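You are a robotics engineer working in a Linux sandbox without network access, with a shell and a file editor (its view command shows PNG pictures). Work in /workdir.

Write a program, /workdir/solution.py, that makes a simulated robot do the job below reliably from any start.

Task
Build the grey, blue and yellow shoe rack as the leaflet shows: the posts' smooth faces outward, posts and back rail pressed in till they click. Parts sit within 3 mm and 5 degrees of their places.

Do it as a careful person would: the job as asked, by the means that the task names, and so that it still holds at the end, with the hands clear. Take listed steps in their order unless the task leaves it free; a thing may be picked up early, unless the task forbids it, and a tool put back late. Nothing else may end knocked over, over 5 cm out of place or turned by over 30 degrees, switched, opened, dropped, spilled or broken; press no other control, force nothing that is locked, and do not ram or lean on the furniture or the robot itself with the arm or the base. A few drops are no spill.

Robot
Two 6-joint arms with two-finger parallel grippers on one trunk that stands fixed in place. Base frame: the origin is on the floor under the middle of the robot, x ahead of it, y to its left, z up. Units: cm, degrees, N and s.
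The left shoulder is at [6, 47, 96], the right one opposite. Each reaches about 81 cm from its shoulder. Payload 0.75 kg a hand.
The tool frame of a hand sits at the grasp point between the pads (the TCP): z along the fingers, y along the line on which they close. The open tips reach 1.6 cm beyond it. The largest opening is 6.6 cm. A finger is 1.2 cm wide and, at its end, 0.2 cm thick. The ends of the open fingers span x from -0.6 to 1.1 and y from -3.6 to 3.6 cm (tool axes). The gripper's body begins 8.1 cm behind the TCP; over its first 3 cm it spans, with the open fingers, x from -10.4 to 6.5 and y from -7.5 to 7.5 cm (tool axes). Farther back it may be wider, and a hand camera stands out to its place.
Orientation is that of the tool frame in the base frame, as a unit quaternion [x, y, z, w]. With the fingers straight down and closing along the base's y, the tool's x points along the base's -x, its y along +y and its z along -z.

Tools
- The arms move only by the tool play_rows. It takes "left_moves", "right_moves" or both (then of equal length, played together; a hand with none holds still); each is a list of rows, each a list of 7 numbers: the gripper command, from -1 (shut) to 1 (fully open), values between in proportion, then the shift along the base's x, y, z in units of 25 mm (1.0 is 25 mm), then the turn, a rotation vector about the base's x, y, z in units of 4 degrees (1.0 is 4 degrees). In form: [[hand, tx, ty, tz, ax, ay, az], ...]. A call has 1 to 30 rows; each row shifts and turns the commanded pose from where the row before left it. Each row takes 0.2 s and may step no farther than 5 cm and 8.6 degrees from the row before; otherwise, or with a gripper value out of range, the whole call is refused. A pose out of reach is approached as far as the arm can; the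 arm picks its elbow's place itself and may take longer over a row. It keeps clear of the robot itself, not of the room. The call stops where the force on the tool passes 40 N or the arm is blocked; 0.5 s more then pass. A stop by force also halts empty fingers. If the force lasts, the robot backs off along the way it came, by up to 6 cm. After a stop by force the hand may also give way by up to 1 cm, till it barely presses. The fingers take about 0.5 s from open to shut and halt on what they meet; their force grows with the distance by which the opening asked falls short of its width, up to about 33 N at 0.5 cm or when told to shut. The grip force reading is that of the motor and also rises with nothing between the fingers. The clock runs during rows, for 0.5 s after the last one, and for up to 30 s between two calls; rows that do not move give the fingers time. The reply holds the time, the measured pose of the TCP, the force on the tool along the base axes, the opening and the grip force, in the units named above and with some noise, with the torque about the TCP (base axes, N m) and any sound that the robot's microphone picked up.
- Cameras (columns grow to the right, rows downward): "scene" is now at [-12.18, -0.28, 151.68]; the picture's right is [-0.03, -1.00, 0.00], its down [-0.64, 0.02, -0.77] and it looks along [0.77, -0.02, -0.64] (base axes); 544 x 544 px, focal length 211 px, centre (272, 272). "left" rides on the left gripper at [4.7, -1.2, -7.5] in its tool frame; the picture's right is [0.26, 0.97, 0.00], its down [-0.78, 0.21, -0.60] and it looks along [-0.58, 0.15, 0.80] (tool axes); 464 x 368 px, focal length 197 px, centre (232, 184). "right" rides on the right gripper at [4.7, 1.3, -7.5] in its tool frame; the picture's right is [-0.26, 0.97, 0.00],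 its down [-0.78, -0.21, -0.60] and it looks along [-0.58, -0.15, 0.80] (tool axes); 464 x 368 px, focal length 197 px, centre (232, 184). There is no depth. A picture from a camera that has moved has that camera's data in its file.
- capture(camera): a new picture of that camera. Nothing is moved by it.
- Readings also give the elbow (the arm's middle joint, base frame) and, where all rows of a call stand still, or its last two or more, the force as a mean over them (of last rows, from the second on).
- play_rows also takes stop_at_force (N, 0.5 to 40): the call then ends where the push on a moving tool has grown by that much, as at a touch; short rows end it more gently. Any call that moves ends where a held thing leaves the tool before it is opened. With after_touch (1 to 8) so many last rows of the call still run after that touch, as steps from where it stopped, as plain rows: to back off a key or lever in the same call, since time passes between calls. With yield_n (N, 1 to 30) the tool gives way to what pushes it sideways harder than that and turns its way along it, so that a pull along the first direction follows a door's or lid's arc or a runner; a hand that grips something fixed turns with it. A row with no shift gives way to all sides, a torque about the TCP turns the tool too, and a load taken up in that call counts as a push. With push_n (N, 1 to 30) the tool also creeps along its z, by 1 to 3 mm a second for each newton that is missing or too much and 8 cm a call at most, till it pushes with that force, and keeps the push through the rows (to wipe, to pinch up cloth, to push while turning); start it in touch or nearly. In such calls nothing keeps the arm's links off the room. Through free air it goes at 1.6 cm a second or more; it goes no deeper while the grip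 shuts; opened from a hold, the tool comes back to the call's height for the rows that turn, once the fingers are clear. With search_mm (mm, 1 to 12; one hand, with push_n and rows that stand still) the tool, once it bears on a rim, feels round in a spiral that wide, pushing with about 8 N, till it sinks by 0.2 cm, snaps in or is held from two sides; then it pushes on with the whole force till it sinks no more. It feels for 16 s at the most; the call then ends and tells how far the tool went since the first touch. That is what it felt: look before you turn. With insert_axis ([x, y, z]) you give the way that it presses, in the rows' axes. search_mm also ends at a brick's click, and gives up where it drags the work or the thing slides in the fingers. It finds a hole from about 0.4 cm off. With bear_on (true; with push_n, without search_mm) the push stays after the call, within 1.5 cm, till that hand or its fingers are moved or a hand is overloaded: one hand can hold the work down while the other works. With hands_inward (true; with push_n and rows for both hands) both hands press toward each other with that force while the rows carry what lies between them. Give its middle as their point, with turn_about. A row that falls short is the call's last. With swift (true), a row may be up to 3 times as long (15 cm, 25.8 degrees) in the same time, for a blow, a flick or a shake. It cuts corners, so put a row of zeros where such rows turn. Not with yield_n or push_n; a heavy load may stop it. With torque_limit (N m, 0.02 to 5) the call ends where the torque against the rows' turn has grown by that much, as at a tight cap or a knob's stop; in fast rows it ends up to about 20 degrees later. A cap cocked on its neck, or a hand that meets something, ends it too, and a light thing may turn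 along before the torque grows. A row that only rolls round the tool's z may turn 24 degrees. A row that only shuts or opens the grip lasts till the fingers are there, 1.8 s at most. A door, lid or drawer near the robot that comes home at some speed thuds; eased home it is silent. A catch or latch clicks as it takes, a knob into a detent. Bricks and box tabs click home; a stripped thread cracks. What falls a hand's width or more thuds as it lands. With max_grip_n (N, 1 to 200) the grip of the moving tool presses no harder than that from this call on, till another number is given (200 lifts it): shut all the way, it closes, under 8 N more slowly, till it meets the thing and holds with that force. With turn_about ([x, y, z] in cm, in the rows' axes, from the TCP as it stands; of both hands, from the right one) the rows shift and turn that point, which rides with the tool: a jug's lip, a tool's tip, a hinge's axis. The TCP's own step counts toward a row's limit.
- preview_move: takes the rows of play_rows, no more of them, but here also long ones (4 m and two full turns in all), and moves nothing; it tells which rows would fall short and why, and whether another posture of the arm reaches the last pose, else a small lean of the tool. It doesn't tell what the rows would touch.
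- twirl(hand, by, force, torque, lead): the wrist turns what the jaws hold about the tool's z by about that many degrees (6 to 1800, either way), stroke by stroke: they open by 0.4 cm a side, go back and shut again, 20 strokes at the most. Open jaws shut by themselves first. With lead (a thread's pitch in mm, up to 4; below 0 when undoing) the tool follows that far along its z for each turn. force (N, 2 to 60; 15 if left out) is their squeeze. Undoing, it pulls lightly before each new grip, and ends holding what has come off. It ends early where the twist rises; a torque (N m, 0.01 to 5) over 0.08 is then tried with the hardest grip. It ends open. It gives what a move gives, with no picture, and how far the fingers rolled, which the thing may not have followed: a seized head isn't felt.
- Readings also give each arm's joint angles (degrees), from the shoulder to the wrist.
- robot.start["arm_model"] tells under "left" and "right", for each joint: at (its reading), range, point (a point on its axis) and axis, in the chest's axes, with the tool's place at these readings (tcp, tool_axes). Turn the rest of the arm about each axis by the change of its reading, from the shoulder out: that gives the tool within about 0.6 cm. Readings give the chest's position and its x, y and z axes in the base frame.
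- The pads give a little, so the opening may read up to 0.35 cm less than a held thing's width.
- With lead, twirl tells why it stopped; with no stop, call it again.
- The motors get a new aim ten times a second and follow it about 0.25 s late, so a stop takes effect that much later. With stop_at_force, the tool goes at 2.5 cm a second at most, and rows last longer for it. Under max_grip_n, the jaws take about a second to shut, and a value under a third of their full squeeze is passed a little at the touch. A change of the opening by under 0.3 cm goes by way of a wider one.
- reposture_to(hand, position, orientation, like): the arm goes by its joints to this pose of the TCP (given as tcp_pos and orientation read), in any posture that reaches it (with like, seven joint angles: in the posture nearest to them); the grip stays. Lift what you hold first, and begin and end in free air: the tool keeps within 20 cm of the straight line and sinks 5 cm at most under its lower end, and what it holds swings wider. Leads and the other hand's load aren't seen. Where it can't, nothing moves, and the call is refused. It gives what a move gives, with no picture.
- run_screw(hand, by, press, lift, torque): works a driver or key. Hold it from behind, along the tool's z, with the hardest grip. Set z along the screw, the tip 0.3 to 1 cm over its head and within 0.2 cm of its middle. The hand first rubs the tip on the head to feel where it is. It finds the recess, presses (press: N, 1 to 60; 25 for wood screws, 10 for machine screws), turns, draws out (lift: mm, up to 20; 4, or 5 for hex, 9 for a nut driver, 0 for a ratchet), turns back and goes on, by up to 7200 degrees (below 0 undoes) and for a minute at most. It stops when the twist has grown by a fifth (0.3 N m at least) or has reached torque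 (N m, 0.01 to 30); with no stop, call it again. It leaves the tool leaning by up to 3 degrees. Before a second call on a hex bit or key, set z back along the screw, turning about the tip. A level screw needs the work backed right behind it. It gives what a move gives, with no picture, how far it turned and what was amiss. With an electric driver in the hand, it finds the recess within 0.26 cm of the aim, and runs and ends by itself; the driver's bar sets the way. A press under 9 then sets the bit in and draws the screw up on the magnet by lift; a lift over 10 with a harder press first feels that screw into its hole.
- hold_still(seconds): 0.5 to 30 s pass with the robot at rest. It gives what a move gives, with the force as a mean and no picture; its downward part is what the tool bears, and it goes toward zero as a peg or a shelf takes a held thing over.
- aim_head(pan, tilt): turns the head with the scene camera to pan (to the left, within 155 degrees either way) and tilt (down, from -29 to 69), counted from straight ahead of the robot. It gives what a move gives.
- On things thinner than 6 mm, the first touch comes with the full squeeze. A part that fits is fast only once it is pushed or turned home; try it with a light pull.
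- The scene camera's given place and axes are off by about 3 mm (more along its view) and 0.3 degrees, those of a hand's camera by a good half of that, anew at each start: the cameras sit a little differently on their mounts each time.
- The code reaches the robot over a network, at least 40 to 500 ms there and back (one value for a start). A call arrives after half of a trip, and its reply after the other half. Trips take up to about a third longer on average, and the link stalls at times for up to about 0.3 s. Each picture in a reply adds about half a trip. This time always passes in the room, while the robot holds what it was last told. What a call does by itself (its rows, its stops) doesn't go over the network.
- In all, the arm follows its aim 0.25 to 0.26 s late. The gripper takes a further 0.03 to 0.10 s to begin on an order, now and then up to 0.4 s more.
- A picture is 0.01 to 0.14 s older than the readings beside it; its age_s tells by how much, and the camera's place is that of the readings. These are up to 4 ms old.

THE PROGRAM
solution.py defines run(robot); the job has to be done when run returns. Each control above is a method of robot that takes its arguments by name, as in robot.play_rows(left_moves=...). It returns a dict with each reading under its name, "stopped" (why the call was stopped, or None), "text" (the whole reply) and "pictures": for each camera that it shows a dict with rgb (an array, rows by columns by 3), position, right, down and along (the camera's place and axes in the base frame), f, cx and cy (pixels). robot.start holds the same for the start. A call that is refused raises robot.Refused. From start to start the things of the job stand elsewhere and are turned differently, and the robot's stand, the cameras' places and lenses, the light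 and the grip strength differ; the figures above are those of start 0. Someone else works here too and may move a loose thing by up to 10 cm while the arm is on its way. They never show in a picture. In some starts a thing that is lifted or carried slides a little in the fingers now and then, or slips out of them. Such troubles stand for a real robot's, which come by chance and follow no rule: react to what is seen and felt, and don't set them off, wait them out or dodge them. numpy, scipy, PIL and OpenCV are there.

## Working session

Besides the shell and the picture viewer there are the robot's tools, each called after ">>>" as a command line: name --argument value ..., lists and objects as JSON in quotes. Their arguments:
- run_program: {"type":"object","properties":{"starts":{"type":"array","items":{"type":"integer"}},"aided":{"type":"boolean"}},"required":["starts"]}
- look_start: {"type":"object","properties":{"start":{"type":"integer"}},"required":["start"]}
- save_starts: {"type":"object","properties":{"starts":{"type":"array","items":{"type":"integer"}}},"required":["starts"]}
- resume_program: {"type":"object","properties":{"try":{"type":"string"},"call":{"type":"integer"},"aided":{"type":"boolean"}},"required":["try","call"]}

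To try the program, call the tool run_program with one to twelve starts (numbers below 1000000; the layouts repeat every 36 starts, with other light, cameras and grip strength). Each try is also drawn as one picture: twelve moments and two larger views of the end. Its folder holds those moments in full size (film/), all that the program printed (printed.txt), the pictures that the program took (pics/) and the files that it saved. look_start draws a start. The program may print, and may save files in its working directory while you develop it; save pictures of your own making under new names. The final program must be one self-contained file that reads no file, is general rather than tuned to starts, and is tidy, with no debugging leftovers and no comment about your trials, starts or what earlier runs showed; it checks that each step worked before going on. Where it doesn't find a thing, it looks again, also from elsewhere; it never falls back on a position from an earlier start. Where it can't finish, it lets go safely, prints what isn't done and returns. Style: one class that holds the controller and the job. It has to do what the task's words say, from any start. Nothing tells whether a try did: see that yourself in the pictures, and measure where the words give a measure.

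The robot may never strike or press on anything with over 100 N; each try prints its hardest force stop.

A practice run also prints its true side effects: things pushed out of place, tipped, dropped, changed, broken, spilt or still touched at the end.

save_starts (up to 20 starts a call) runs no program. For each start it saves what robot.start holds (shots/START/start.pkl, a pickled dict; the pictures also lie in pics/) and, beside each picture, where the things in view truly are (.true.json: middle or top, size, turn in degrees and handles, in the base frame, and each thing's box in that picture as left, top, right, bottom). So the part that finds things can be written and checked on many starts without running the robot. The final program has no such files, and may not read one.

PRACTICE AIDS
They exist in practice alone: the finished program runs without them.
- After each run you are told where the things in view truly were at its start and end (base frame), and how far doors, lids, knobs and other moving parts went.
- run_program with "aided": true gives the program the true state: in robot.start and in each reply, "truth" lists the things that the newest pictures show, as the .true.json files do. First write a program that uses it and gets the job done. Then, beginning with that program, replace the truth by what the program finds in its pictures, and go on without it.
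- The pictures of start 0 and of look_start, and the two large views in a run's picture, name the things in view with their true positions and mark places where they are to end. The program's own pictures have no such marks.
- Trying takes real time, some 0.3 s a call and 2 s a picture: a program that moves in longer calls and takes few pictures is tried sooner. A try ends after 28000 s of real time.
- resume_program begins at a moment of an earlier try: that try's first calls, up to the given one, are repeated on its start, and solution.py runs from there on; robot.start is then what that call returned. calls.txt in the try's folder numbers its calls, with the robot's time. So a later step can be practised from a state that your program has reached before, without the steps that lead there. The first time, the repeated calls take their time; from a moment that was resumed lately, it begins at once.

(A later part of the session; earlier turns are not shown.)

```bash
cd /workdir; wc -l src/*.py dev/*.py dev/*.sh; cat dev/mk.sh; cat src/a_geom.py src/b_see.py
```

```text
   193 src/a_geom.py
   275 src/b_see.py
   132 src/c_arm.py
   204 src/d_kit.py
   270 src/e_core.py
   114 src/f_plan.py
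    80 src/g_hands.py
    84 src/h_fit.py
    32 dev/armfit.py
   107 dev/base.py
    14 dev/crop.py
    18 dev/dv.py
    18 dev/e1.py
    27 dev/e2.py
    32 dev/e3.py
    40 dev/e4.py
    38 dev/e5.py
    32 dev/e6.py
    28 dev/fake.py
    63 dev/fitshape.py
    21 dev/kin.py
    13 dev/mont.py
    41 dev/plan.py
     7 dev/rawpic.py
    73 dev/shapes.py
     9 dev/surv.py
   151 dev/tail.py
     7 dev/tr.py
    27 dev/x1.py
    28 dev/x2.py
    21 dev/x3.py
    37 dev/x4.py
    52 dev/x5.py
    16 dev/x6.py
    23 dev/x7.py
     3 dev/mk.sh
     3 dev/nt.sh
  2333 total
#!/bin/bash
# mk.sh experiment-file : build a development solution.py
cd /workdir; cat src/*.py dev/tail.py "$@" > solution.py; python3 -c "import ast;ast.parse(open('solution.py').read())"
from functools import cache
from types import SimpleNamespace as Rec

import cv2
import numpy as np
from scipy.linalg import block_diag
from scipy.sparse.csgraph import dijkstra
from scipy.spatial.transform import Rotation

EX, EY, EZ = np.eye(3)


# ---------------------------------------------------------------- poses

def rot(vector):
    """Rotation matrix of a rotation vector in degrees."""
    return cv2.Rodrigues(np.radians(np.asarray(vector, float)))[0]


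def rotvec(matrix):
    return Rotation.from_matrix(matrix[:3, :3]).as_rotvec(degrees=True)


def frame(position=(0, 0, 0), rotation=None):
    """Pose matrices (any leading shape) of positions and rotations."""
    position, rotation = np.asarray(position, float), np.eye(3) if rotation is None else rotation
    T = np.zeros(np.broadcast_shapes(position.shape[:-1], rotation.shape[:-2]) + (4, 4))
    T[..., :3, :3], T[..., :3, 3], T[..., 3, 3] = rotation, position, 1
    return T


def upright(x, y, z, yaw=0.0):
    return frame((x, y, z), rot((0, 0, yaw)))


def inv(T):
    back = np.swapaxes(T[..., :3, :3], -1, -2)
    return frame(-(back @ T[..., :3, 3:])[..., 0], back)


def apply(T, points):
    """Points moved by a pose; a stack of poses gives a stack of point sets."""
    shift = T[:3, 3] if T.ndim == 2 else T[..., None, :3, 3]
    return np.asarray(points, float) @ np.swapaxes(T[..., :3, :3], -1, -2) + shift


def moved(T, shift=(0, 0, 0), turn=(0, 0, 0), about=None):
    """T shifted and turned along the base axes; the turn is about its origin or the given point."""
    pivot = T[:3, 3] if about is None else np.asarray(about, float)
    R = rot(turn)
    return frame(pivot + R @ (T[:3, 3] - pivot) + shift, R @ T[:3, :3])


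def gap(A, B):
    """Shift (cm) and turn (degrees) that take pose A to pose B, in the base axes."""
    return B[:3, 3] - A[:3, 3], rotvec(B[:3, :3] @ A[:3, :3].T)


def norm(v):
    return np.linalg.norm(v, axis=-1)


def unit(v):
    v = np.asarray(v, float)
    return v / np.maximum(norm(v), 1e-12)[..., None]


def yaw_of(T):
    return np.degrees(np.arctan2(T[1, 0] - T[0, 1], T[0, 0] + T[1, 1]))


def tilt_of(T):
    return np.degrees(np.arccos(np.clip(T[2, 2], -1, 1)))


def wrap(angle):
    return (angle + 180) % 360 - 180


# ---------------------------------------------------------------- meshes

def loft(rings):
    """Closed surface through a stack of rings; ring points i and -1-i face each other."""
    rings = np.asarray(rings, float)
    n, m = rings.shape[:2]
    faces = []
    for k in range(n - 1):
        for i in range(m):
            a, b = k * m + i, k * m + (i + 1) % m
            faces += [(a, b, b + m), (a, b + m, a + m)]
    top = (n - 1) * m
    for i in range(m // 2 - 1):
        a, b, c, d = i, i + 1, m - 2 - i, m - 1 - i
        faces += [(a, c, b), (a, d, c), (top + a, top + b, top + c), (top + a, top + c, top + d)]
    V, F = rings.reshape(-1, 3), np.array(faces)
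    if np.einsum('ij,ij', V[F[:, 0]], np.cross(V[F[:, 1]], V[F[:, 2]])) < 0:
        F = F[:, ::-1]
    return V, F


def prism(outline, z0, z1):
    return loft([[(x, y, z) for x, y in outline] for z in (z0, z1)])


def block(x0, x1, y0, y1, z0, z1):
    return prism([(x0, y0), (x1, y0), (x1, y1), (x0, y1)], z0, z1)


def mesh(pieces, marks=()):
    """Triangles with their edges; marks are outlines of dark openings, counter-clockwise from outside."""
    starts = np.cumsum([0] + [len(v) for v, _ in pieces])
    V = np.vstack([v for v, _ in pieces])
    F = np.vstack([f + s for (_, f), s in zip(pieces, starts)])
    N = unit(np.cross(V[F[:, 1]] - V[F[:, 0]], V[F[:, 2]] - V[F[:, 0]]))
    owner = {(a, b): k for k, f in enumerate(F.tolist()) for a, b in zip(f, f[1:] + f[:1])}
    E = np.array([(a, b, k, owner[b, a]) for (a, b), k in owner.items() if a < b])
    left, right = N[E[:, 2]], N[E[:, 3]]
    bend = np.sum(left * right, 1)
    convex = np.sum(np.cross(left, right) * (V[E[:, 1]] - V[E[:, 0]]), 1) > 0
    keep = convex & (bend < 0.99999)
    ends, left, right, sharp = V[E[keep, :2]], left[keep], right[keep], bend[keep] < 0.6
    index = E[keep, :2]
    is_mark = np.zeros(len(ends), bool)
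    for outline in marks:
        P = np.asarray(outline, float)
        up = np.tile(unit(np.cross(P[1] - P[0], P[2] - P[1])), (len(P), 1))
        ids = len(V) + np.arange(len(P))
        V = np.vstack([V, P])
        index = np.vstack([index, np.column_stack([ids, np.roll(ids, -1)])])
        left, right = np.vstack([left, up]), np.vstack([right, up])
        sharp, is_mark = np.append(sharp, [True] * len(P)), np.append(is_mark, [True] * len(P))
    return Rec(V=V, F=F, N=N, index=index, left=left, right=right, sharp=sharp, mark=is_mark,
               middle=(V.min(0) + V.max(0)) / 2)


# ---------------------------------------------------------------- solids: sets of boxes, for clearance and shadows

def boxes(bounds, T=np.eye(4)):
    """Boxes from rows (x0, x1, y0, y1, z0, z1) given in the frame T."""
    bounds = np.array(bounds, float).reshape(-1, 3, 2)
    return Rec(T=T @ frame(bounds.mean(2)), half=np.abs(np.diff(bounds)[..., 0]) / 2)


def joined(solids):
    return Rec(T=np.concatenate([s.T for s in solids]), half=np.concatenate([s.half for s in solids]))


def carried(T, solid, grow=0.0):
    return Rec(T=T @ solid.T, half=solid.half + grow)


def beads(solid, least=0.3):
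    """Spheres (x, y, z, radius) that fill a solid."""
    found = []
    for T, half in zip(solid.T, solid.half):
        radius = max(half.min(), least)
        span = np.maximum(half - 0.9 * radius, 0)
        axes = [np.linspace(-s, s, int(np.ceil(s / radius - 0.3)) + 1) if s > 0.3 * radius else [0] for s in span]
        points = apply(T, np.stack(np.meshgrid(*axes), -1).reshape(-1, 3))
        found.append(np.column_stack([points, np.full(len(points), radius)]))
    return np.vstack(found)


def clearance(points, radii, solid, limit=4.0):
    """Least distance (up to the limit) between each set of spheres, points[k], and a solid."""
    flat = points.reshape(-1, 3).astype(np.float32)
    radii = np.broadcast_to(radii, points.shape[:-1]).reshape(-1).astype(np.float32)
    reach = np.einsum('kij,kj->ki', np.abs(solid.T[:, :3, :3]), solid.half) + limit + radii.max()
    low, high = solid.T[:, :3, 3] - reach, solid.T[:, :3, 3] + reach
    least, (x, y, z) = np.full(len(flat), limit, np.float32), np.ascontiguousarray(flat.T)
    for k in np.flatnonzero(np.all((low < (x.max(), y.max(), z.max())) & (high > (x.min(), y.min(), z.min())), 1)):
        (x0, y0, z0), (x1, y1, z1) = low[k].tolist(), high[k].tolist()
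        near = np.flatnonzero((z < z1) & (y > y0) & (y < y1) & (x > x0) & (x < x1) & (z > z0))
        out = np.abs(solid.T[k, :3, :3].T @ (flat[near] - solid.T[k, :3, 3]).T) - solid.half[k, :, None]
        distance = np.sqrt(np.sum(np.maximum(out, 0) ** 2, 0)) + np.minimum(out.max(0), 0)
        least[near] = np.minimum(least[near], distance - radii[near])
    return least.reshape(points.shape[:-1]).min(-1)


def shadowed(eye, points, solid, allowance=0.4):
    """Which points a solid hides from the eye; what lies just within its surface doesn't count."""
    rays = points - eye
    length = norm(rays)
    offset = solid.T[:, :3, 3] - eye
    along = offset @ (rays / length[:, None]).T
    k, i = np.nonzero(np.sum(offset ** 2, 1)[:, None] - along ** 2 < np.sum(solid.half ** 2, 1)[:, None])
    start = -np.einsum('ki,kij->kj', offset, solid.T[:, :3, :3])[k]
    step = np.einsum('ki,kij->kj', rays[i], solid.T[k, :3, :3]) + 1e-9
    a, b = (-solid.half[k] - start) / step, (solid.half[k] - start) / step
    enter, leave = np.minimum(a, b).max(1), np.maximum(a, b).min(1)
    hidden = np.zeros(len(points), bool)
    hidden[i[(enter < leave) & (leave > 0) & (enter < 1 - allowance / length[i])]] = True
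    return hidden


# ---------------------------------------------------------------- pictures

def ramp(value, low, high):
    return np.clip((value - low) / (high - low), 0, 1)


def camera_pose(picture):
    left, _, right = np.linalg.svd(np.column_stack([picture['right'], picture['down'], picture['along']]))
    return frame(picture['position'], left @ right)


def lens_of(picture):
    return Rec(f=picture['f'], centre=np.array([picture['cx'], picture['cy']]) - 0.5, size=np.array(picture['rgb'].shape[1::-1]))


def make_view(picture, grey):
    """A picture prepared for fitting; grey is the plastic's colour as this camera sees it."""
    rgb = picture['rgb'].astype(np.float32)
    view = Rec(rgb=rgb, image=np.sqrt(rgb / 255), T=camera_pose(picture), free=np.ones(rgb.shape[:2], np.float32), screens={},
               **vars(lens_of(picture)))
    paint(view, grey)
    return view


def paint(view, grey):
    """Work out for every pixel how well it matches each of the kit's colours."""
    red, green, blue = (np.log(cv2.GaussianBlur(view.rgb, (0, 0), 0.7) + 3) - np.log(grey + 3)).transpose(2, 0, 1)
    cool, fresh = blue - red, 2 * green - red - blue
    is_blue = ramp(cool, 0.25, 0.5)
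    is_yellow = ramp(-cool, 0.65, 0.95) * ramp(fresh, 0.3, 0.5)
    is_grey = ramp(cool - 0.15 * np.maximum(green, -0.4), -0.12, -0.03) * (1 - is_blue) * ramp(-fresh, -0.5, -0.3) * ramp(green, -2.0, -1.5)
    is_wood = ramp(-cool, 0.25, 0.36) * (1 - is_yellow) * ramp(green, -1.0, -0.7) * ramp(fresh, -0.1, 0.0)
    dark = ramp(cv2.dilate(green, np.ones((9, 9))) - green, 0.2, 0.6)
    colours = {'blue': is_blue, 'yellow': is_yellow, 'grey': is_grey, 'wood': is_wood, 'hole': dark}
    view.colours = {name: value.astype(np.float32) for name, value in colours.items()}
    view.cache = {}


def clear_of_fingers(view, mount, width):
    """Mask of a hand camera's picture that leaves out its own fingers."""
    rings = ((1.6, -0.45, 0.85, 0, 0.25), (-4.4, -2.3, 2.6, 0.2, 2.2), (-5.6, -2.5, 2.6, 0.4, 2.4), (-7.5, -2, 2, 0.4, 2.4))
    free = np.ones(view.size[::-1], np.uint8)
    for s in (1, -1):
        corners = [(x, s * (width / 2 + y), z) for z, x0, x1, y0, y1 in rings for x in (x0, x1) for y in (y0, y1)]
        cv2.fillConvexPoly(free, cv2.convexHull(np.round(pixels(view, apply(inv(mount), corners))).astype(np.int32)), 0)
    return cv2.erode(free, np.ones((9, 9))).astype(np.float32)


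def blurred(view, name, scale):
    """A colour map, or the stack of edge maps for eight directions, smoothed over so many pixels."""
    if (name, scale) not in view.cache:
        if name != 'edges':
            maps = cv2.GaussianBlur(view.colours[name] * view.free, (0, 0), scale)
        elif scale:
            maps = cv2.GaussianBlur(blurred(view, name, 0), (0, 0), scale) * (1 + scale) ** 0.7
        else:
            smooth = cv2.GaussianBlur(view.image, (0, 0), 0.8)
            gx, gy = cv2.Sobel(smooth, -1, 1, 0) / 8, cv2.Sobel(smooth, -1, 0, 1) / 8
            xx, xy, yy = [np.einsum('ijk,ijk->ij', a, b) for a, b in ((gx, gx), (gx, gy), (gy, gy))]
            strength = np.sqrt(xx + yy)
            thin = strength / (0.012 + cv2.dilate(strength, np.ones((5, 5))))
            weight = thin ** 2 * view.free / np.maximum(np.hypot(xx - yy, 2 * xy), 1e-9)
            angle = np.arange(8) * np.pi / 4
            turns = np.array([np.cos(angle), np.sin(angle)], np.float32)
            maps = np.maximum(np.dstack([(xx - yy) * weight, 2 * xy * weight]) @ turns, 0) ** 2
        view.cache[name, scale] = maps
    return view.cache[name, scale]


def pixels(view, points):
    """Picture coordinates of points given in the camera's frame."""
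    return points[..., :2] / np.maximum(points[..., 2:], 0.3) * view.f + view.centre


def lookup(image, uv):
    shape = uv.shape[:-1]
    if not uv.size:
        return np.zeros(shape + image.shape[2:], np.float32)
    grid = np.clip(uv, -9, 9999).astype(np.float32).reshape(-1, shape[-1], 2)
    return cv2.remap(image, grid, None, cv2.INTER_LINEAR, borderMode=cv2.BORDER_REPLICATE).reshape(shape + image.shape[2:])


def inside(view, uv, margin=4):
    return np.all((uv > margin) & (uv < view.size - 1 - margin), -1)


def select(samples, keep):
    return Rec(**{name: value[keep] for name, value in vars(samples).items()})


def depth_at(view, shape, T, uv):
    """Depth of a mesh (at pose T in the base frame) along the rays through the pixels; inf where they miss it."""
    depth = np.full(len(uv), np.inf)
    T = inv(view.T) @ T
    X, some = apply(T, shape.V), np.arange(len(uv))
    if X[:, 2].min() > 0.5:
        corners = pixels(view, X)
        some = np.flatnonzero(np.all((uv >= corners.min(0)) & (uv <= corners.max(0)), 1))
    if not len(some) or X[:, 2].max() < 0:
        return depth
    tri, normal = X[shape.F], shape.N @ T[:3, :3].T
    offset = np.sum(normal * tri[:, 0], 1)
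    keep = (offset < 0) & (tri[:, :, 2].max(1) > 0)
    tri, normal, offset = tri[keep], normal[keep], offset[keep]
    rays = np.column_stack([(uv[some] - view.centre) / view.f, np.ones(len(some))]).astype(np.float32)
    sides = np.cross(np.roll(tri, -1, 1), tri).astype(np.float32)
    i, k = np.nonzero((rays @ sides[:, 0].T >= 0) & (rays @ sides[:, 1].T >= 0) & (rays @ sides[:, 2].T >= 0))
    np.minimum.at(depth, some[i], offset[k] / np.minimum(np.sum(rays[i] * normal[k], 1), -1e-9))
    return depth


def in_sight(view, points, skip=()):
    """Which points lie in the picture with no known thing, other than those to skip, in front of them."""
    X = apply(inv(view.T), points)
    uv = pixels(view, X)
    seen = inside(view, uv) & (X[:, 2] > 2) & (lookup(view.free, uv) > 0.9)
    screens = [solid for name, solid in view.screens.items() if name not in skip]
    if screens and seen.any():
        seen[seen] = ~shadowed(view.T[:3, 3], points[seen], joined(screens))
    return seen


RIM, CREASE, HOLE = range(3)


def outline(view, body, T, spacing):
    """Points along those edges of a body at pose T that the view shows."""
    shape, C = body.shape, inv(view.T) @ T
    eye = inv(C)[:3, 3]
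    A, B = shape.V[shape.index[:, 0]], shape.V[shape.index[:, 1]]
    front_l, front_r = np.sum((eye - A) * shape.left, 1) > 0, np.sum((eye - A) * shape.right, 1) > 0
    rim = front_l != front_r
    a, b = apply(C, A), apply(C, B)
    edges = np.flatnonzero((rim | (shape.sharp & front_l)) & (np.maximum(a[:, 2], b[:, 2]) > 2))
    a, b = a[edges], b[edges]
    length = norm(np.cross(b - a, unit(a + b))) * view.f / np.maximum((a[:, 2] + b[:, 2]) / 2, 5)
    length *= np.where(shape.mark[edges], max(1.0, spacing / 1.5), 1)
    count = np.diff(np.floor(np.r_[0, np.cumsum(length)] / spacing + 0.5)).astype(int)
    edge = np.repeat(edges, count)
    t = (np.arange(count.sum()) - np.repeat(np.cumsum(count) - count, count) + 0.5) / np.repeat(count, count)
    samples = Rec(point=A[edge] + t[:, None] * (B - A)[edge], edge=edge, t=t,
                  along=unit(B - A)[edge] * np.where(front_l[edge], 1, -1)[:, None],
                  kind=np.where(shape.mark[edge], HOLE, np.where(rim[edge], RIM, CREASE)))
    X, uv, normal, _ = placed(view, T, samples, np.zeros(3))
    seen = in_sight(view, apply(T, samples.point), [body.name])
    some = np.flatnonzero(seen)
    beside = uv + 0.3 * normal * (samples.kind == RIM)[:, None]
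    seen[some] = depth_at(view, shape, T, beside[some]) > X[some, 2] * 0.99 - 0.1
    return select(samples, seen)


def placed(view, T, samples, pivot):
    """Camera coordinates, pixels and outward normals of outline points, and how the points move along
    those normals as the body shifts (cm) and turns (degrees) about the pivot."""
    C = inv(view.T) @ T
    X = apply(C, samples.point)
    uv = pixels(view, X)
    tangent = unit(pixels(view, X + 0.01 * samples.along @ C[:3, :3].T) - uv)
    normal = np.column_stack([-tangent[:, 1], tangent[:, 0]])
    depth = np.maximum(X[:, 2:], 0.5)
    pull = np.column_stack([normal, -np.sum(normal * X[:, :2], 1) / depth[:, 0]]) * view.f / depth @ view.T[:3, :3].T
    return X, uv, normal, np.hstack([pull, np.radians(np.cross(apply(T, samples.point) - pivot, pull))])


def measure(view, colour, kind, uv, normal, reach):
    """Offset along the normal to the best edge within reach of each point, and the trust put in it."""
    offsets = np.arange(-reach - 2, reach + 2.01, 0.5)
    line, aside = uv[:, None] + offsets[:, None] * normal[:, None], normal[:, None, ::-1] * (1, -1)
    middle, flank_a, flank_b = (lookup(view.image, line + k * aside) for k in (0, 1, -1))
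    profile = (middle + flank_a + flank_b) / 3
    step = profile[:, 2:] - profile[:, :-2]
    strength = norm(step)
    peak = (strength[:, 3:-3] >= strength[:, 4:-2]) & (strength[:, 3:-3] >= strength[:, 2:-4])
    match = lookup(view.colours[colour], line)
    fitting = np.where((kind == RIM)[:, None], 0.35 + 0.65 * match[:, :-8] * (1 - 0.5 * match[:, 8:]), 0.7)
    fitting = np.where((kind == HOLE)[:, None], step[:, 3:-3].sum(-1) > 0, fitting)
    skew = norm(flank_a - flank_b)[:, 4:-4] / 2
    value = ramp(strength[:, 3:-3] - skew, 0.008, 0.05) * peak * fitting
    k = (value * np.exp(-(offsets[4:-4] / reach) ** 2)).argmax(1)
    i = np.arange(len(k))
    a, b, c = strength[i, k + 2], strength[i, k + 3], strength[i, k + 4]
    return offsets[k + 4] + np.clip(0.25 * (a - c) / np.minimum(a - 2 * b + c, -1e-6), -0.3, 0.3), value[i, k]


def stirred(T, twists, pivot):
    """Poses that come of T by twists (shift in cm, turn in degrees about the pivot, base axes)."""
    R = Rotation.from_rotvec(twists[..., 3:], degrees=True).as_matrix()
    return frame(pivot + twists[..., :3] + R @ (T[:3, 3] - pivot), R @ T[:3, :3])


def twist_to(T, goal, pivot):
    R = goal[:3, :3] @ T[:3, :3].T
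    return np.r_[goal[:3, 3] - pivot - R @ (T[:3, 3] - pivot), rotvec(R)]


def search(sights, cov, rng, count=2000):
    """Move the sights (a body at pose T in a view, each) together, within their joint spread cov,
    to where outlines and colours match best. Tells whether there was room to search."""
    outlines = [outline(s.view, s.body, s.T, 3) for s in sights]
    outlines = [select(samples, samples.kind != CREASE) for samples in outlines]
    shares = np.sqrt([len(samples.kind) for samples in outlines])
    if shares.max() < 3:
        return False
    sets, effect = [], np.zeros_like(cov)
    for k, (s, samples) in enumerate(zip(sights, outlines)):
        samples = select(samples, rng.permutation(len(samples.kind))[:int(180 * shares[k] / shares.sum())])
        if len(samples.kind):
            _, _, normal, slope = placed(s.view, s.T, samples, s.pivot)
            effect[6 * k:6 * k + 6, 6 * k:6 * k + 6] = slope.T @ slope
            sets.append((k, s, samples, normal))
    total, root = sum(len(samples.kind) for _, _, samples, _ in sets), np.linalg.cholesky(cov)
    power, ways = np.linalg.eigh(root.T @ effect @ root / total)
    if power.sum() < 1.5:
        return False
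    power, ways = power[power > 0.1], (root @ ways[:, power > 0.1]).T.reshape(-1, len(sights), 6)
    cloud = rng.normal(size=(count if power.sum() > 25 else count // 3, len(power)))
    cloud *= rng.uniform(0.5, 1.5, (len(cloud), 1))
    cloud[0] = 0
    for scale in [s for s in (6, 4, 3, 2, 1.4, 1, 1) if s <= max(np.sqrt(power.sum()) / 2.2, 1)]:
        score = -0.004 * total * np.sum(cloud ** 2, 1)
        for k, s, samples, normal in sets:
            score += likeness(s.view, s.body.colour, stirred(s.T, cloud @ ways[:, k], s.pivot), samples, normal, scale)
        best = cloud[np.argsort(-score)[:20]]
        steps = rng.normal(size=(600, len(power))) * rng.uniform(0.3, 1.6, (600, 1)) / np.sqrt(3 + 5 * power / scale ** 2)
        cloud = np.vstack([best, np.repeat(best, 30, 0) + steps])
    for k, s in enumerate(sights):
        s.T = stirred(s.T, best[0] @ ways[:, k], s.pivot)
    return True


def likeness(view, colour, poses, samples, normal, scale):
    """For each pose, how well the outline's points meet edges and the body's colour, at a blur of scale pixels."""
    C = (inv(view.T) @ poses).astype(np.float32)
    x, y, z = (C[:, k, :3] @ samples.point.T.astype(np.float32) + C[:, k, 3:] for k in range(3))
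    z = view.f / np.maximum(z, 1)
    (cx, cy), (width, height) = view.centre.tolist(), view.size.tolist()
    u, v = np.clip(x * z + cx, 0, width - 1), np.clip(y * z + cy, 0, height - 1)
    rim, (du, dv) = samples.kind == RIM, (normal.T * (scale + 0.6)).astype(np.float32)
    paint_map = blurred(view, colour, 0.7 * scale)
    score = cv2.remap(paint_map, u - du, v - dv, cv2.INTER_LINEAR) - 0.8 * cv2.remap(paint_map, u + du, v + dv, cv2.INTER_LINEAR)
    score = score @ rim.astype(np.float32)
    if not rim.all():
        score += 1.5 * cv2.remap(blurred(view, 'hole', scale), u[:, ~rim], v[:, ~rim], cv2.INTER_LINEAR).sum(1)
    turn = np.round(np.arctan2(dv, du) * 8 / np.pi).astype(np.int32) % 8
    cell = ((v + 0.5).astype(np.int32) * width + (u + 0.5).astype(np.int32)) * 8 + turn
    return score + 1.5 * blurred(view, 'edges', 0.8 * scale).take(cell).sum(1)


def refine(sights, cov, reaches=(3, 2.5, 2, 1.5)):
    """Least-squares fit of the sights' outlines to the edges, with the joint spread cov about their expected
    poses. Notes in each what its picture tells (info, pull) and the share of its outline that found an edge."""
    outlines = [outline(s.view, s.body, s.T, 2.5) for s in sights]
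    prior = np.linalg.inv(cov)
    for reach in reaches:
        for s, samples in zip(sights, outlines):
            _, uv, normal, s.slope = placed(s.view, s.T, samples, s.pivot)
            s.offset, s.trust = measure(s.view, s.body.colour, samples.kind, uv, normal, reach)
            # Neighbouring points err alike, so a long outline counts for less than its number of points.
            s.weight = s.trust * np.where(samples.kind == CREASE, 0.3, 1) / (0.7 + 0.004 * s.trust.sum())
        start = np.concatenate([twist_to(s.expected, s.T, s.pivot) for s in sights])
        change = np.zeros((len(sights), 6))
        for _ in range(4):
            for s, step in zip(sights, change):
                weighted = s.slope.T * s.weight / (1 + ((s.offset - s.slope @ step) / (0.4 * reach)) ** 2) ** 2
                s.info, s.pull = weighted @ s.slope, weighted @ s.offset
            change = np.linalg.solve(block_diag(*[s.info for s in sights]) + prior,
                                     np.concatenate([s.pull for s in sights]) - prior @ start).reshape(-1, 6)
        for s, step in zip(sights, change):
            s.T, s.pull, s.offset = stirred(s.T, step, s.pivot), s.pull - s.info @ step, s.offset - s.slope @ step
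    for s, samples in zip(sights, outlines):
        hit = (np.abs(s.offset) < 1) * ramp(s.trust, 0, 0.3)
        main, holes = samples.kind != CREASE, samples.kind == HOLE
        s.count, s.support, s.holes = main.sum(), hit[main].sum() / max(main.sum(), 1), np.array([hit[holes].sum(), holes.sum()])
```

```bash
cd /workdir; cat src/c_arm.py src/d_kit.py
```

```text
# ---------------------------------------------------------------- the arms

SIDES = {'left': -1, 'right': 1}
UPPER, FORE, HAND = np.array([5.95, 0, 30.0]), 30.0, 19.98
# The wrist is kept bent to one side, so that every tool pose has one posture.
LOW = np.array([-80, -75, 42, -172, 12, -172.0])
HIGH = np.array([115, 68, 168, 172, 122, 172.0])


def other(hand):
    return 'left' if hand == 'right' else 'right'


def shoulder(hand):
    return np.array([6.0, -47.0 * SIDES[hand], 96.0])


def spin(axis, angle):
    """Rotation matrices about a coordinate axis for an array of angles in degrees."""
    angle = np.radians(angle)
    R = np.zeros(np.shape(angle) + (3, 3))
    i, j = (axis + 1) % 3, (axis + 2) % 3
    R[..., axis, axis] = 1
    R[..., i, i] = R[..., j, j] = np.cos(angle)
    R[..., j, i] = np.sin(angle)
    R[..., i, j] = -R[..., j, i]
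    return R


def links(hand, q):
    """Joint axes, joint places, elbow, wrist and tool pose for joint angles (any leading shape)."""
    q, s = np.asarray(q, float), SIDES[hand]
    waist = spin(2, s * q[..., 0])
    upper = waist @ spin(1, q[..., 1])
    fore = upper @ spin(1, q[..., 2])
    rolled = fore @ spin(2, s * q[..., 3])
    tool = rolled @ spin(1, q[..., 4]) @ spin(2, s * q[..., 5])
    elbow = shoulder(hand) + upper @ UPPER
    wrist = elbow + FORE * fore[..., 2]
    base = np.broadcast_to(shoulder(hand), elbow.shape)
    axes = np.stack([s * waist[..., 2], waist[..., 1], waist[..., 1], s * fore[..., 2], rolled[..., 1], s * tool[..., 2]], -2)
    places = np.stack([base, base, elbow, wrist, wrist, wrist], -2)
    return Rec(axes=axes, places=places, elbow=elbow, wrist=wrist, T=frame(wrist + HAND * tool[..., 2], tool))


def joints_for(hand, T):
    """Joint angles for tool poses (any leading shape); see slack for whether they can be taken."""
    s, R = SIDES[hand], T[..., :3, :3]
    w = T[..., :3, 3] - HAND * R[..., 2] - shoulder(hand)
    upper, offset = norm(UPPER), np.arctan2(UPPER[0], UPPER[2])
    bend = np.arccos(np.clip((norm(w) ** 2 - upper ** 2 - FORE ** 2) / (2 * upper * FORE), -1, 1))
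    waist = np.degrees(np.arctan2(w[..., 1], w[..., 0]))
    lift = np.arctan2(norm(w[..., :2]), w[..., 2]) - np.arctan2(FORE * np.sin(bend), upper + FORE * np.cos(bend))
    M = np.swapaxes(spin(2, waist) @ spin(1, np.degrees(lift + bend)), -1, -2) @ R
    rest = np.degrees([lift - offset, bend + offset, s * np.arctan2(M[..., 1, 2], M[..., 0, 2]),
                       np.arccos(np.clip(M[..., 2, 2], -1, 1)), s * np.arctan2(M[..., 2, 1], -M[..., 2, 0])])
    return np.stack([s * waist, *rest], -1)


def slack(q):
    """Degrees left to the nearest limit; below zero the posture is out of reach."""
    return np.minimum(q - LOW, HIGH - q).min(-1)


def hand_solid(hand, width):
    """Fingers, gripper body and cameras in the tool frame."""
    finger = np.array([(-0.6, 1.05, 0, 0.5, 0.4, 1.6), (-1.15, 1.45, 0, 1.0, -1.0, 0.4), (-1.7, 2.0, 0, 1.6, -2.8, -1.0),
                       (-2.5, 2.6, 0.2, 2.4, -8.1, -2.8)]) + (0, 0, width / 2, width / 2, 0, 0)
    y = 1.3 * SIDES[hand]
    return boxes([*finger, *finger * (1, 1, -1, -1, 1, 1), (-2.3, 2.3, -7.5, 7.5, -11.3, -8.1), (-11.5, -2.3, -2.4, 2.4, -14, -8.6),
                  (2.3, 6.7, y - 1.6, y + 1.6, -10.2, -7.1), (-3, 3, -3, 3, -22.5, -11.3)])


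def limb_solid(hand, q):
    """Forearm and upper arm in the base frame."""
    arm = links(hand, q)
    fore = np.column_stack([np.cross(arm.axes[1], unit(arm.wrist - arm.elbow)), arm.axes[1], unit(arm.wrist - arm.elbow)])
    upper = np.column_stack([np.cross(arm.axes[1], unit(arm.elbow - shoulder(hand))), arm.axes[1], unit(arm.elbow - shoulder(hand))])
    return joined([boxes((-3, 3, -3.5, 3.5, -3, 32), frame(arm.elbow, fore)), boxes((-5, 4, -5, 5, 0, 33), frame(shoulder(hand), upper))])


def room_for(hand, q, spheres, solid, limit=4.0):
    """Clearance from a solid of the arm at the postures q; spheres are those that ride with the tool."""
    arm = links(hand, q)
    along = np.linspace(0, 1, 9)[:, None]
    points = np.concatenate([apply(arm.T, spheres[:, :3]), arm.elbow[:, None] + along * (arm.wrist - arm.elbow)[:, None]], 1)
    return clearance(points, np.r_[spheres[:, 3], np.full(9, 3.8)], solid, limit)


def strides(a, b, length):
    """Postures from a to b, so spaced that nothing on the arm goes much farther than length between two."""
    count = int(np.ceil(norm((b - a) * (0.9, 0.9, 0.7, 0.35, 0.45, 0.25)) / length))
    return np.linspace(a, b, max(count, 1) + 1)


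def route(start, goal, room, rng, margin=2.5):
    """Postures that lead from start to goal with clearance, or None; room(q) gives the clearance of postures."""
    ends = np.array([start, goal])
    tight = np.minimum(room(ends), margin) - 0.35
    weights = np.array([0.9, 0.9, 0.7, 0.3, 0.4, 0.2])

    def free(q, margin):
        away = norm((q[:, None] - ends) * weights)
        return room(q) >= np.minimum(margin, (tight + 0.12 * np.maximum(away - 2, 0)).min(1))

    if free(strides(start, goal, 1.5), margin).all():
        return ends
    for count, margin in ((80, margin), (250, margin), (500, 0.6 * margin)):
        mix = np.clip(rng.uniform(-0.3, 1.3, (count, 1)), 0, 1)
        spread = rng.uniform(0.1, 1, (count, 1)) * min(count / 120, 1.8)
        nodes = start + mix * (goal - start) + spread * (rng.normal(size=(count, 6)) * (14, 14, 14, 35, 25, 35) - (0, 14, 5, 0, 0, 0))
        nodes = np.clip(nodes, LOW + 2, HIGH - 2)
        nodes = np.vstack([ends, nodes[free(nodes, margin)]])
        cost, known = norm((nodes[:, None] - nodes) * weights) + 4, set()
        cost[0, 1] = 0
        for _ in range(count):
            lengths, before = dijkstra(cost, indices=0, return_predecessors=True)
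            if not np.isfinite(lengths[1]):
                break
            path = [1]
            while path[0]:
                path.insert(0, before[path[0]])
            for a, b in zip(path, path[1:]):
                if (a, b) not in known and not free(strides(nodes[a], nodes[b], 1.5), margin).all():
                    cost[a, b] = cost[b, a] = 0
                    break
                known.add((a, b))
            else:
                return nodes[path]
    return None


# ---------------------------------------------------------------- the kit
# A post has its origin at the foot, on the middle of its smooth face, x outward and z up. A shelf has its origin on
# the middle of its top, y toward the back. The rail has its origin at the foot of its back, the board on its top.

TABLE = 74.0
WIDE, DEEP, ROUND, THICK = 12.52, 13.02, 2.70, 1.7
POST, PEG, WALL, RAIL = 13.13, 1.46, 0.76, 4.45
LEVELS = POST * np.array([0, 0.012, 0.035, 0.07, 0.11, 0.16, 0.25, 0.45, 0.62, 0.74, 0.82, 0.88, 0.93, 0.965, 0.988, 1])
STANDING = np.array([[1, 0, 0], [0, 0, 1], [0, -1, 0.0]])


def bend(along, depth, radius):
    """Plan of the points that lie so far along, and so deep under, a flat or rounded face."""
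    along, depth = np.broadcast_arrays(np.asarray(along, float), depth)
    if not radius:
        return np.stack([-depth, along], -1)
    angle = np.clip(along / radius, -np.pi / 4, np.pi / 4)
    extra, r = along - angle * radius, radius - depth
    return np.stack([r * np.cos(angle) - extra * np.sin(angle) - radius, r * np.sin(angle) + extra * np.cos(angle)], -1)


def face_at(along, radius):
    """Frame on such a face, x outward."""
    return upright(*bend(along, 0.0, radius), 0, np.clip(np.degrees(along / radius), -45, 45) if radius else 0)


def level(T, plan, z=0.0):
    return apply(T, np.column_stack([plan, np.full(len(plan), z)]))


def oblong(T, half, near, far):
    return level(T, [(-near, -half), (-near, half), (-far, half), (-far, -half)])


def corner_site(side, back=DEEP):
    cut = ROUND * (1 - np.sqrt(0.5))
    return upright(side * (WIDE - cut), back - cut, 0, 90 - 45 * side)


def side_site(side):
    return upright(side * WIDE, -5.51, 0, 90 - 90 * side)


def post_shape(radius, widths, peg, tabs):
    rings = []
    for z, width in zip(LEVELS, widths):
        arc = np.linspace(-1, 1, 7) * min(radius * np.pi / 4, width - 0.05) if radius else []
        along = np.r_[-width, arc, width]
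        rings.append(level(np.eye(4), np.vstack([bend(along, 0.0, radius), bend(along, WALL, radius)[::-1]]), z))
    pegs = [prism(oblong(face_at(s, radius), 0.555, 0.28, 0.65)[:, :2], -PEG, 0) for s in (-peg, peg)]
    return mesh([loft(rings), *pegs, *[prism(oblong(face_at(s, radius), 0.56, 0.25, 0.63)[:, :2], POST, 14.44) for s in tabs]])


def shelf_shape():
    def ring(inset, z):
        corner = level(corner_site(1), bend(np.linspace(-1, 1, 7) * ROUND * np.pi / 4, inset, ROUND), z)
        return np.vstack([corner, (corner * (-1, 1, 1))[::-1], corner * (-1, -1, 1), (corner * (1, -1, 1))[::-1]])
    holes = [oblong(site, 0.63, 0.24, 0.75) for side in (1, -1) for s in (1, -1)
             for site in (corner_site(side) @ face_at(2.16 * s, ROUND), side_site(side) @ face_at(1.55 * s, 0))]
    return mesh([loft([ring(-0.08, -THICK), ring(-0.08, -0.3), ring(0.0, 0)])], holes)


def rail_shape():
    def ring(z):
        along = np.r_[-3.03, np.linspace(-1, 1, 7) * ROUND * np.pi / 4]
        outer, inner = (level(corner_site(1, 0), bend(along, depth, ROUND), z) for depth in (0.0, WALL))
        return np.vstack([outer, (outer * (-1, 1, 1))[::-1], inner * (-1, 1, 1), inner[::-1]])
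    pegs = [prism(oblong(corner_site(side, 0) @ face_at(2.17 * s, ROUND), 0.555, 0.28, 0.65)[:, :2], -PEG, 0)
            for side in (1, -1) for s in (1, -1)]
    return mesh([loft([ring(0), ring(RAIL)]), *pegs])


def corner_solid(T, spans):
    """A rounded wall from rows (half its length, from z, to z)."""
    solids = [boxes((-WALL - 0.05, 0, -0.85, 0.85, spans[0][1], spans[-1][2]), T)]
    for s in (1, -1):
        solids += [boxes((-WALL, 0, -1.0 * s, (width - 1.8) * s, z0, z1), T @ face_at(1.8 * s, ROUND)) for width, z0, z1 in spans]
    return joined(solids)


def board_blocks():
    holders = [(x - 3.6, x + 3.6, y - 3, y + 3, 0, 1.6) for x in (-10.46, 0.54) for y in (21.45, 30.45, -20.9, -29.9)]
    bars = [(-10.9, 3.1, *sorted((y + s, y + 2.2 * s)), 0, 4.7) for y in (40.25, -40.5) for s in (1, -1)]
    return [(-17, 17, -44, 44, -0.9, 0), *holders, *bars, (7.3, 8.3, -39.4, -13.8, 0, 1.0), (12.1, 13.0, -39.4, -13.8, 0, 2.5)]


KINDS = {
    'side post': Rec(
        shape=post_shape(0, [3.29, 3.29, 2.64, 2.18, 1.91, 1.63, 1.55, 1.51, 1.56, 1.71, 1.99, 2.35, 2.78, 3.22, 3.78, 3.78],
                         1.54, (-3.09, 0, 3.09)),
        solid=boxes([(-WALL, 0, -w, w, z0, z1) for w, z0, z1 in ((2.1, -PEG, 11), (3.2, 0, 0.8), (2.7, 11, 12.3), (3.7, 12.3, 14.44))])),
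    'corner post': Rec(
        shape=post_shape(ROUND, [3.05, 3.05, 2.64, 2.31, 2.14, 2.02, 1.97, 1.97, 1.99, 2.05, 2.14, 2.31, 2.62, 3.07, 3.7, 3.7], 2.175, (0,)),
        solid=joined([corner_solid(np.eye(4), ((2.9, -PEG, 0.8), (2.05, 0.8, 11.7), (3.5, 11.7, POST))), boxes((-WALL, 0, -0.6, 0.6, POST, 14.44))])),
    'shelf': Rec(shape=shelf_shape(), solid=boxes([(-12.6, 12.6, -11.6, 11.6, -THICK, 0), (-11.1, 11.1, -13.1, 13.1, -THICK, 0)])),
    'rail': Rec(shape=rail_shape(), solid=joined([boxes((-10.2, 10.2, -WALL, 0, 0, RAIL)),
                                                  *[corner_solid(corner_site(side, 0), ((3.0, -PEG, RAIL),)) for side in (1, -1)]])),
    'board': Rec(shape=mesh([block(*bounds) for bounds in board_blocks()]), solid=boxes(board_blocks())),
}


def grip_set(rows):
    """Grips from rows (point, way of the fingers, closing line, width, cost to hold, cost to press in), each both ways up."""
    rows = [(frame(point, np.column_stack([np.cross(s * closing, way), s * closing, way])), *rest)
            for point, way, closing, *rest in rows for s in (1, -1)]
    return Rec(**dict(zip(('T', 'width', 'hold', 'press'), map(np.array, zip(*rows)))))


def leaning(pitch, toward):
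    """The way straight down, swung by pitch degrees toward a level direction."""
    return np.sin(np.radians(pitch)) * toward - np.cos(np.radians(pitch)) * EZ


def post_grips(corner):
    rows, across = [], 3.6 if corner else 4.2
    for s in (1, -1):
        for pitch in (0, 10) if corner else (0, 15, 30, 45, 60):
            if pitch or s > 0:
                rows.append(((-0.4, 0, 12.5 if corner else 11.8), leaning(s * pitch, EY), EX, 0.8, pitch / 60, pitch / 40))
        for z in (2.8, 5.2, 8.0):
            for pitch in (60, 75, 90, 110, 130) if corner else (35, 50, 70, 90, 110, 130):
                rows.append(((-0.63, 0.3 * s, z) if corner else (-0.38, 0, z), leaning(s * pitch, EY), EX, 1.3 if corner else 0.8,
                             0.6 if corner else 0.2, 1.2 if corner else 0.8))
        for z in (4.0, 6.8):
            for pitch in (45, 60, 75, 90, 110, 130):
                rows.append(((-0.8 if corner else -0.38, 0, z), leaning(s * pitch, EX), EY, across, 0.6, 1.3))
            for pitch in (70, 90, 110):
                ground = 0 if s > 0 and corner else (-2.05 if corner else -0.38 + 0.38 * s)
                point = np.array([ground - 0.3 * s, 0, z]) - 1.6 * leaning(s * pitch, EX) - 0.6 * s * abs(np.cos(np.radians(pitch))) * EX
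                rows.append((point, leaning(s * pitch, EX), EY, across, (1.0 if corner else 3.0) + abs(pitch - 90) / 60, 2.5))
    return grip_set(rows)


def shelf_grips():
    rows = []
    for k in range(4):
        T = upright(0, 0, -THICK / 2, 90 * k)
        out, half = (WIDE, DEEP) if k % 2 == 0 else (DEEP, WIDE)
        for along in (-9.5, -5.0, -1.5, 1.5, 5.0, 9.5):
            for swing in (-45, -22, 0, 22, 45):
                if along * swing >= 0 or abs(along) < 9:
                    rows.append((apply(T, (out - 1.6, along, 0)), T[:3, :3] @ rot((0, 0, swing)) @ -EX, EZ, THICK,
                                 abs(along) / 12 + abs(swing) / 90, abs(along) / 12 + abs(swing) / 90))
    return grip_set(rows)


def rail_grips():
    rows = []
    for x in (-7.5, -4, 0, 4, 7.5):
        for pitch in (-60, -45, -30, -15, 0, 15, 30, 45, 60, 150, 180, 210):
            rows.append(((x, -WALL / 2, 2.7 if pitch < 90 else 1.8), leaning(pitch, EX), EY, 0.8, abs(x) / 10 + min(abs(pitch), 60) / 120,
                         abs(x) / 3 + abs(pitch) / 60))
    return grip_set(rows)


KINDS['side post'].grips, KINDS['corner post'].grips = post_grips(False), post_grips(True)
KINDS['shelf'].grips, KINDS['rail'].grips = shelf_grips(), rail_grips()
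OPENING, BACK = 2.2, 4.5


def backed(T, distance):
    return T @ frame((0, 0, -distance))


@cache
def hand_spheres(hand, width):
    return beads(hand_solid(hand, width))


@cache
def grips_of(kind):
    """The grips of a kind in which the open hand keeps off the part, and which pairs leave room for both hands."""
    grips, solid = KINDS[kind].grips, KINDS[kind].solid
    spheres = np.array([hand_spheres('left', width + OPENING) for width in grips.width])
    points = np.stack([apply(backed(grips.T, back), spheres[..., :3]) for back in (0, 2, BACK)], 1)
    keep = clearance(points, spheres[:, None, :, 3], solid).min(1) > 0.15
    grips, points, spheres = select(grips, keep), points[keep][:, ::2], spheres[keep]
    room = np.array([clearance(points, spheres[:, None, :, 3], carried(T, hand_solid('right', width + OPENING)), 2.0).min(1)
                     for T, width in zip(grips.T, grips.width)])
    grips.apart = np.minimum(room, room.T)
    return grips


def entry_of(kind, way, lean):
    """How a part goes into its holes: it leans and is drawn along the way, with the tip of a peg lowest."""
    pegs = KINDS[kind].shape.V[KINDS[kind].shape.V[:, 2] < -1]
    lowest = pegs @ lean > (pegs @ lean).max() - 0.02
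    return Rec(way=unit(way), turn=np.cross(EZ, lean), tip=pegs[lowest].mean(0))


def leant(entry, height):
    """Pose against its place of a part about to enter, with the tip at that height over the shelf."""
    return moved(np.eye(4), (PEG + height) * EZ - LEAD * entry.way, entry.turn, entry.tip)


LEAD = 0.4
KINDS['corner post'].entries = [entry_of('corner post', (-1, 0, 0), (-12, 0, 0))]
KINDS['side post'].entries = [entry_of('side post', (-1, s, 0), (-10, 9 * s, 0)) for s in (1, -1)]
KINDS['rail'].entries = [entry_of('rail', (s, -1, 0), (3 * s, -10, 0)) for s in (1, -1)]
for name in ('corner post', 'side post'):
    KINDS[name].telling = [(-0.5, y, z) for y in (-1.6, 1.6) for z in (0.3, 0.3, 2, 2, 5, 9)]
KINDS['rail'].telling = [(x, y, z) for x, y in ((-12, -3), (-9, 0), (9, 0), (12, -3)) for z in (0.3, 3)]
```

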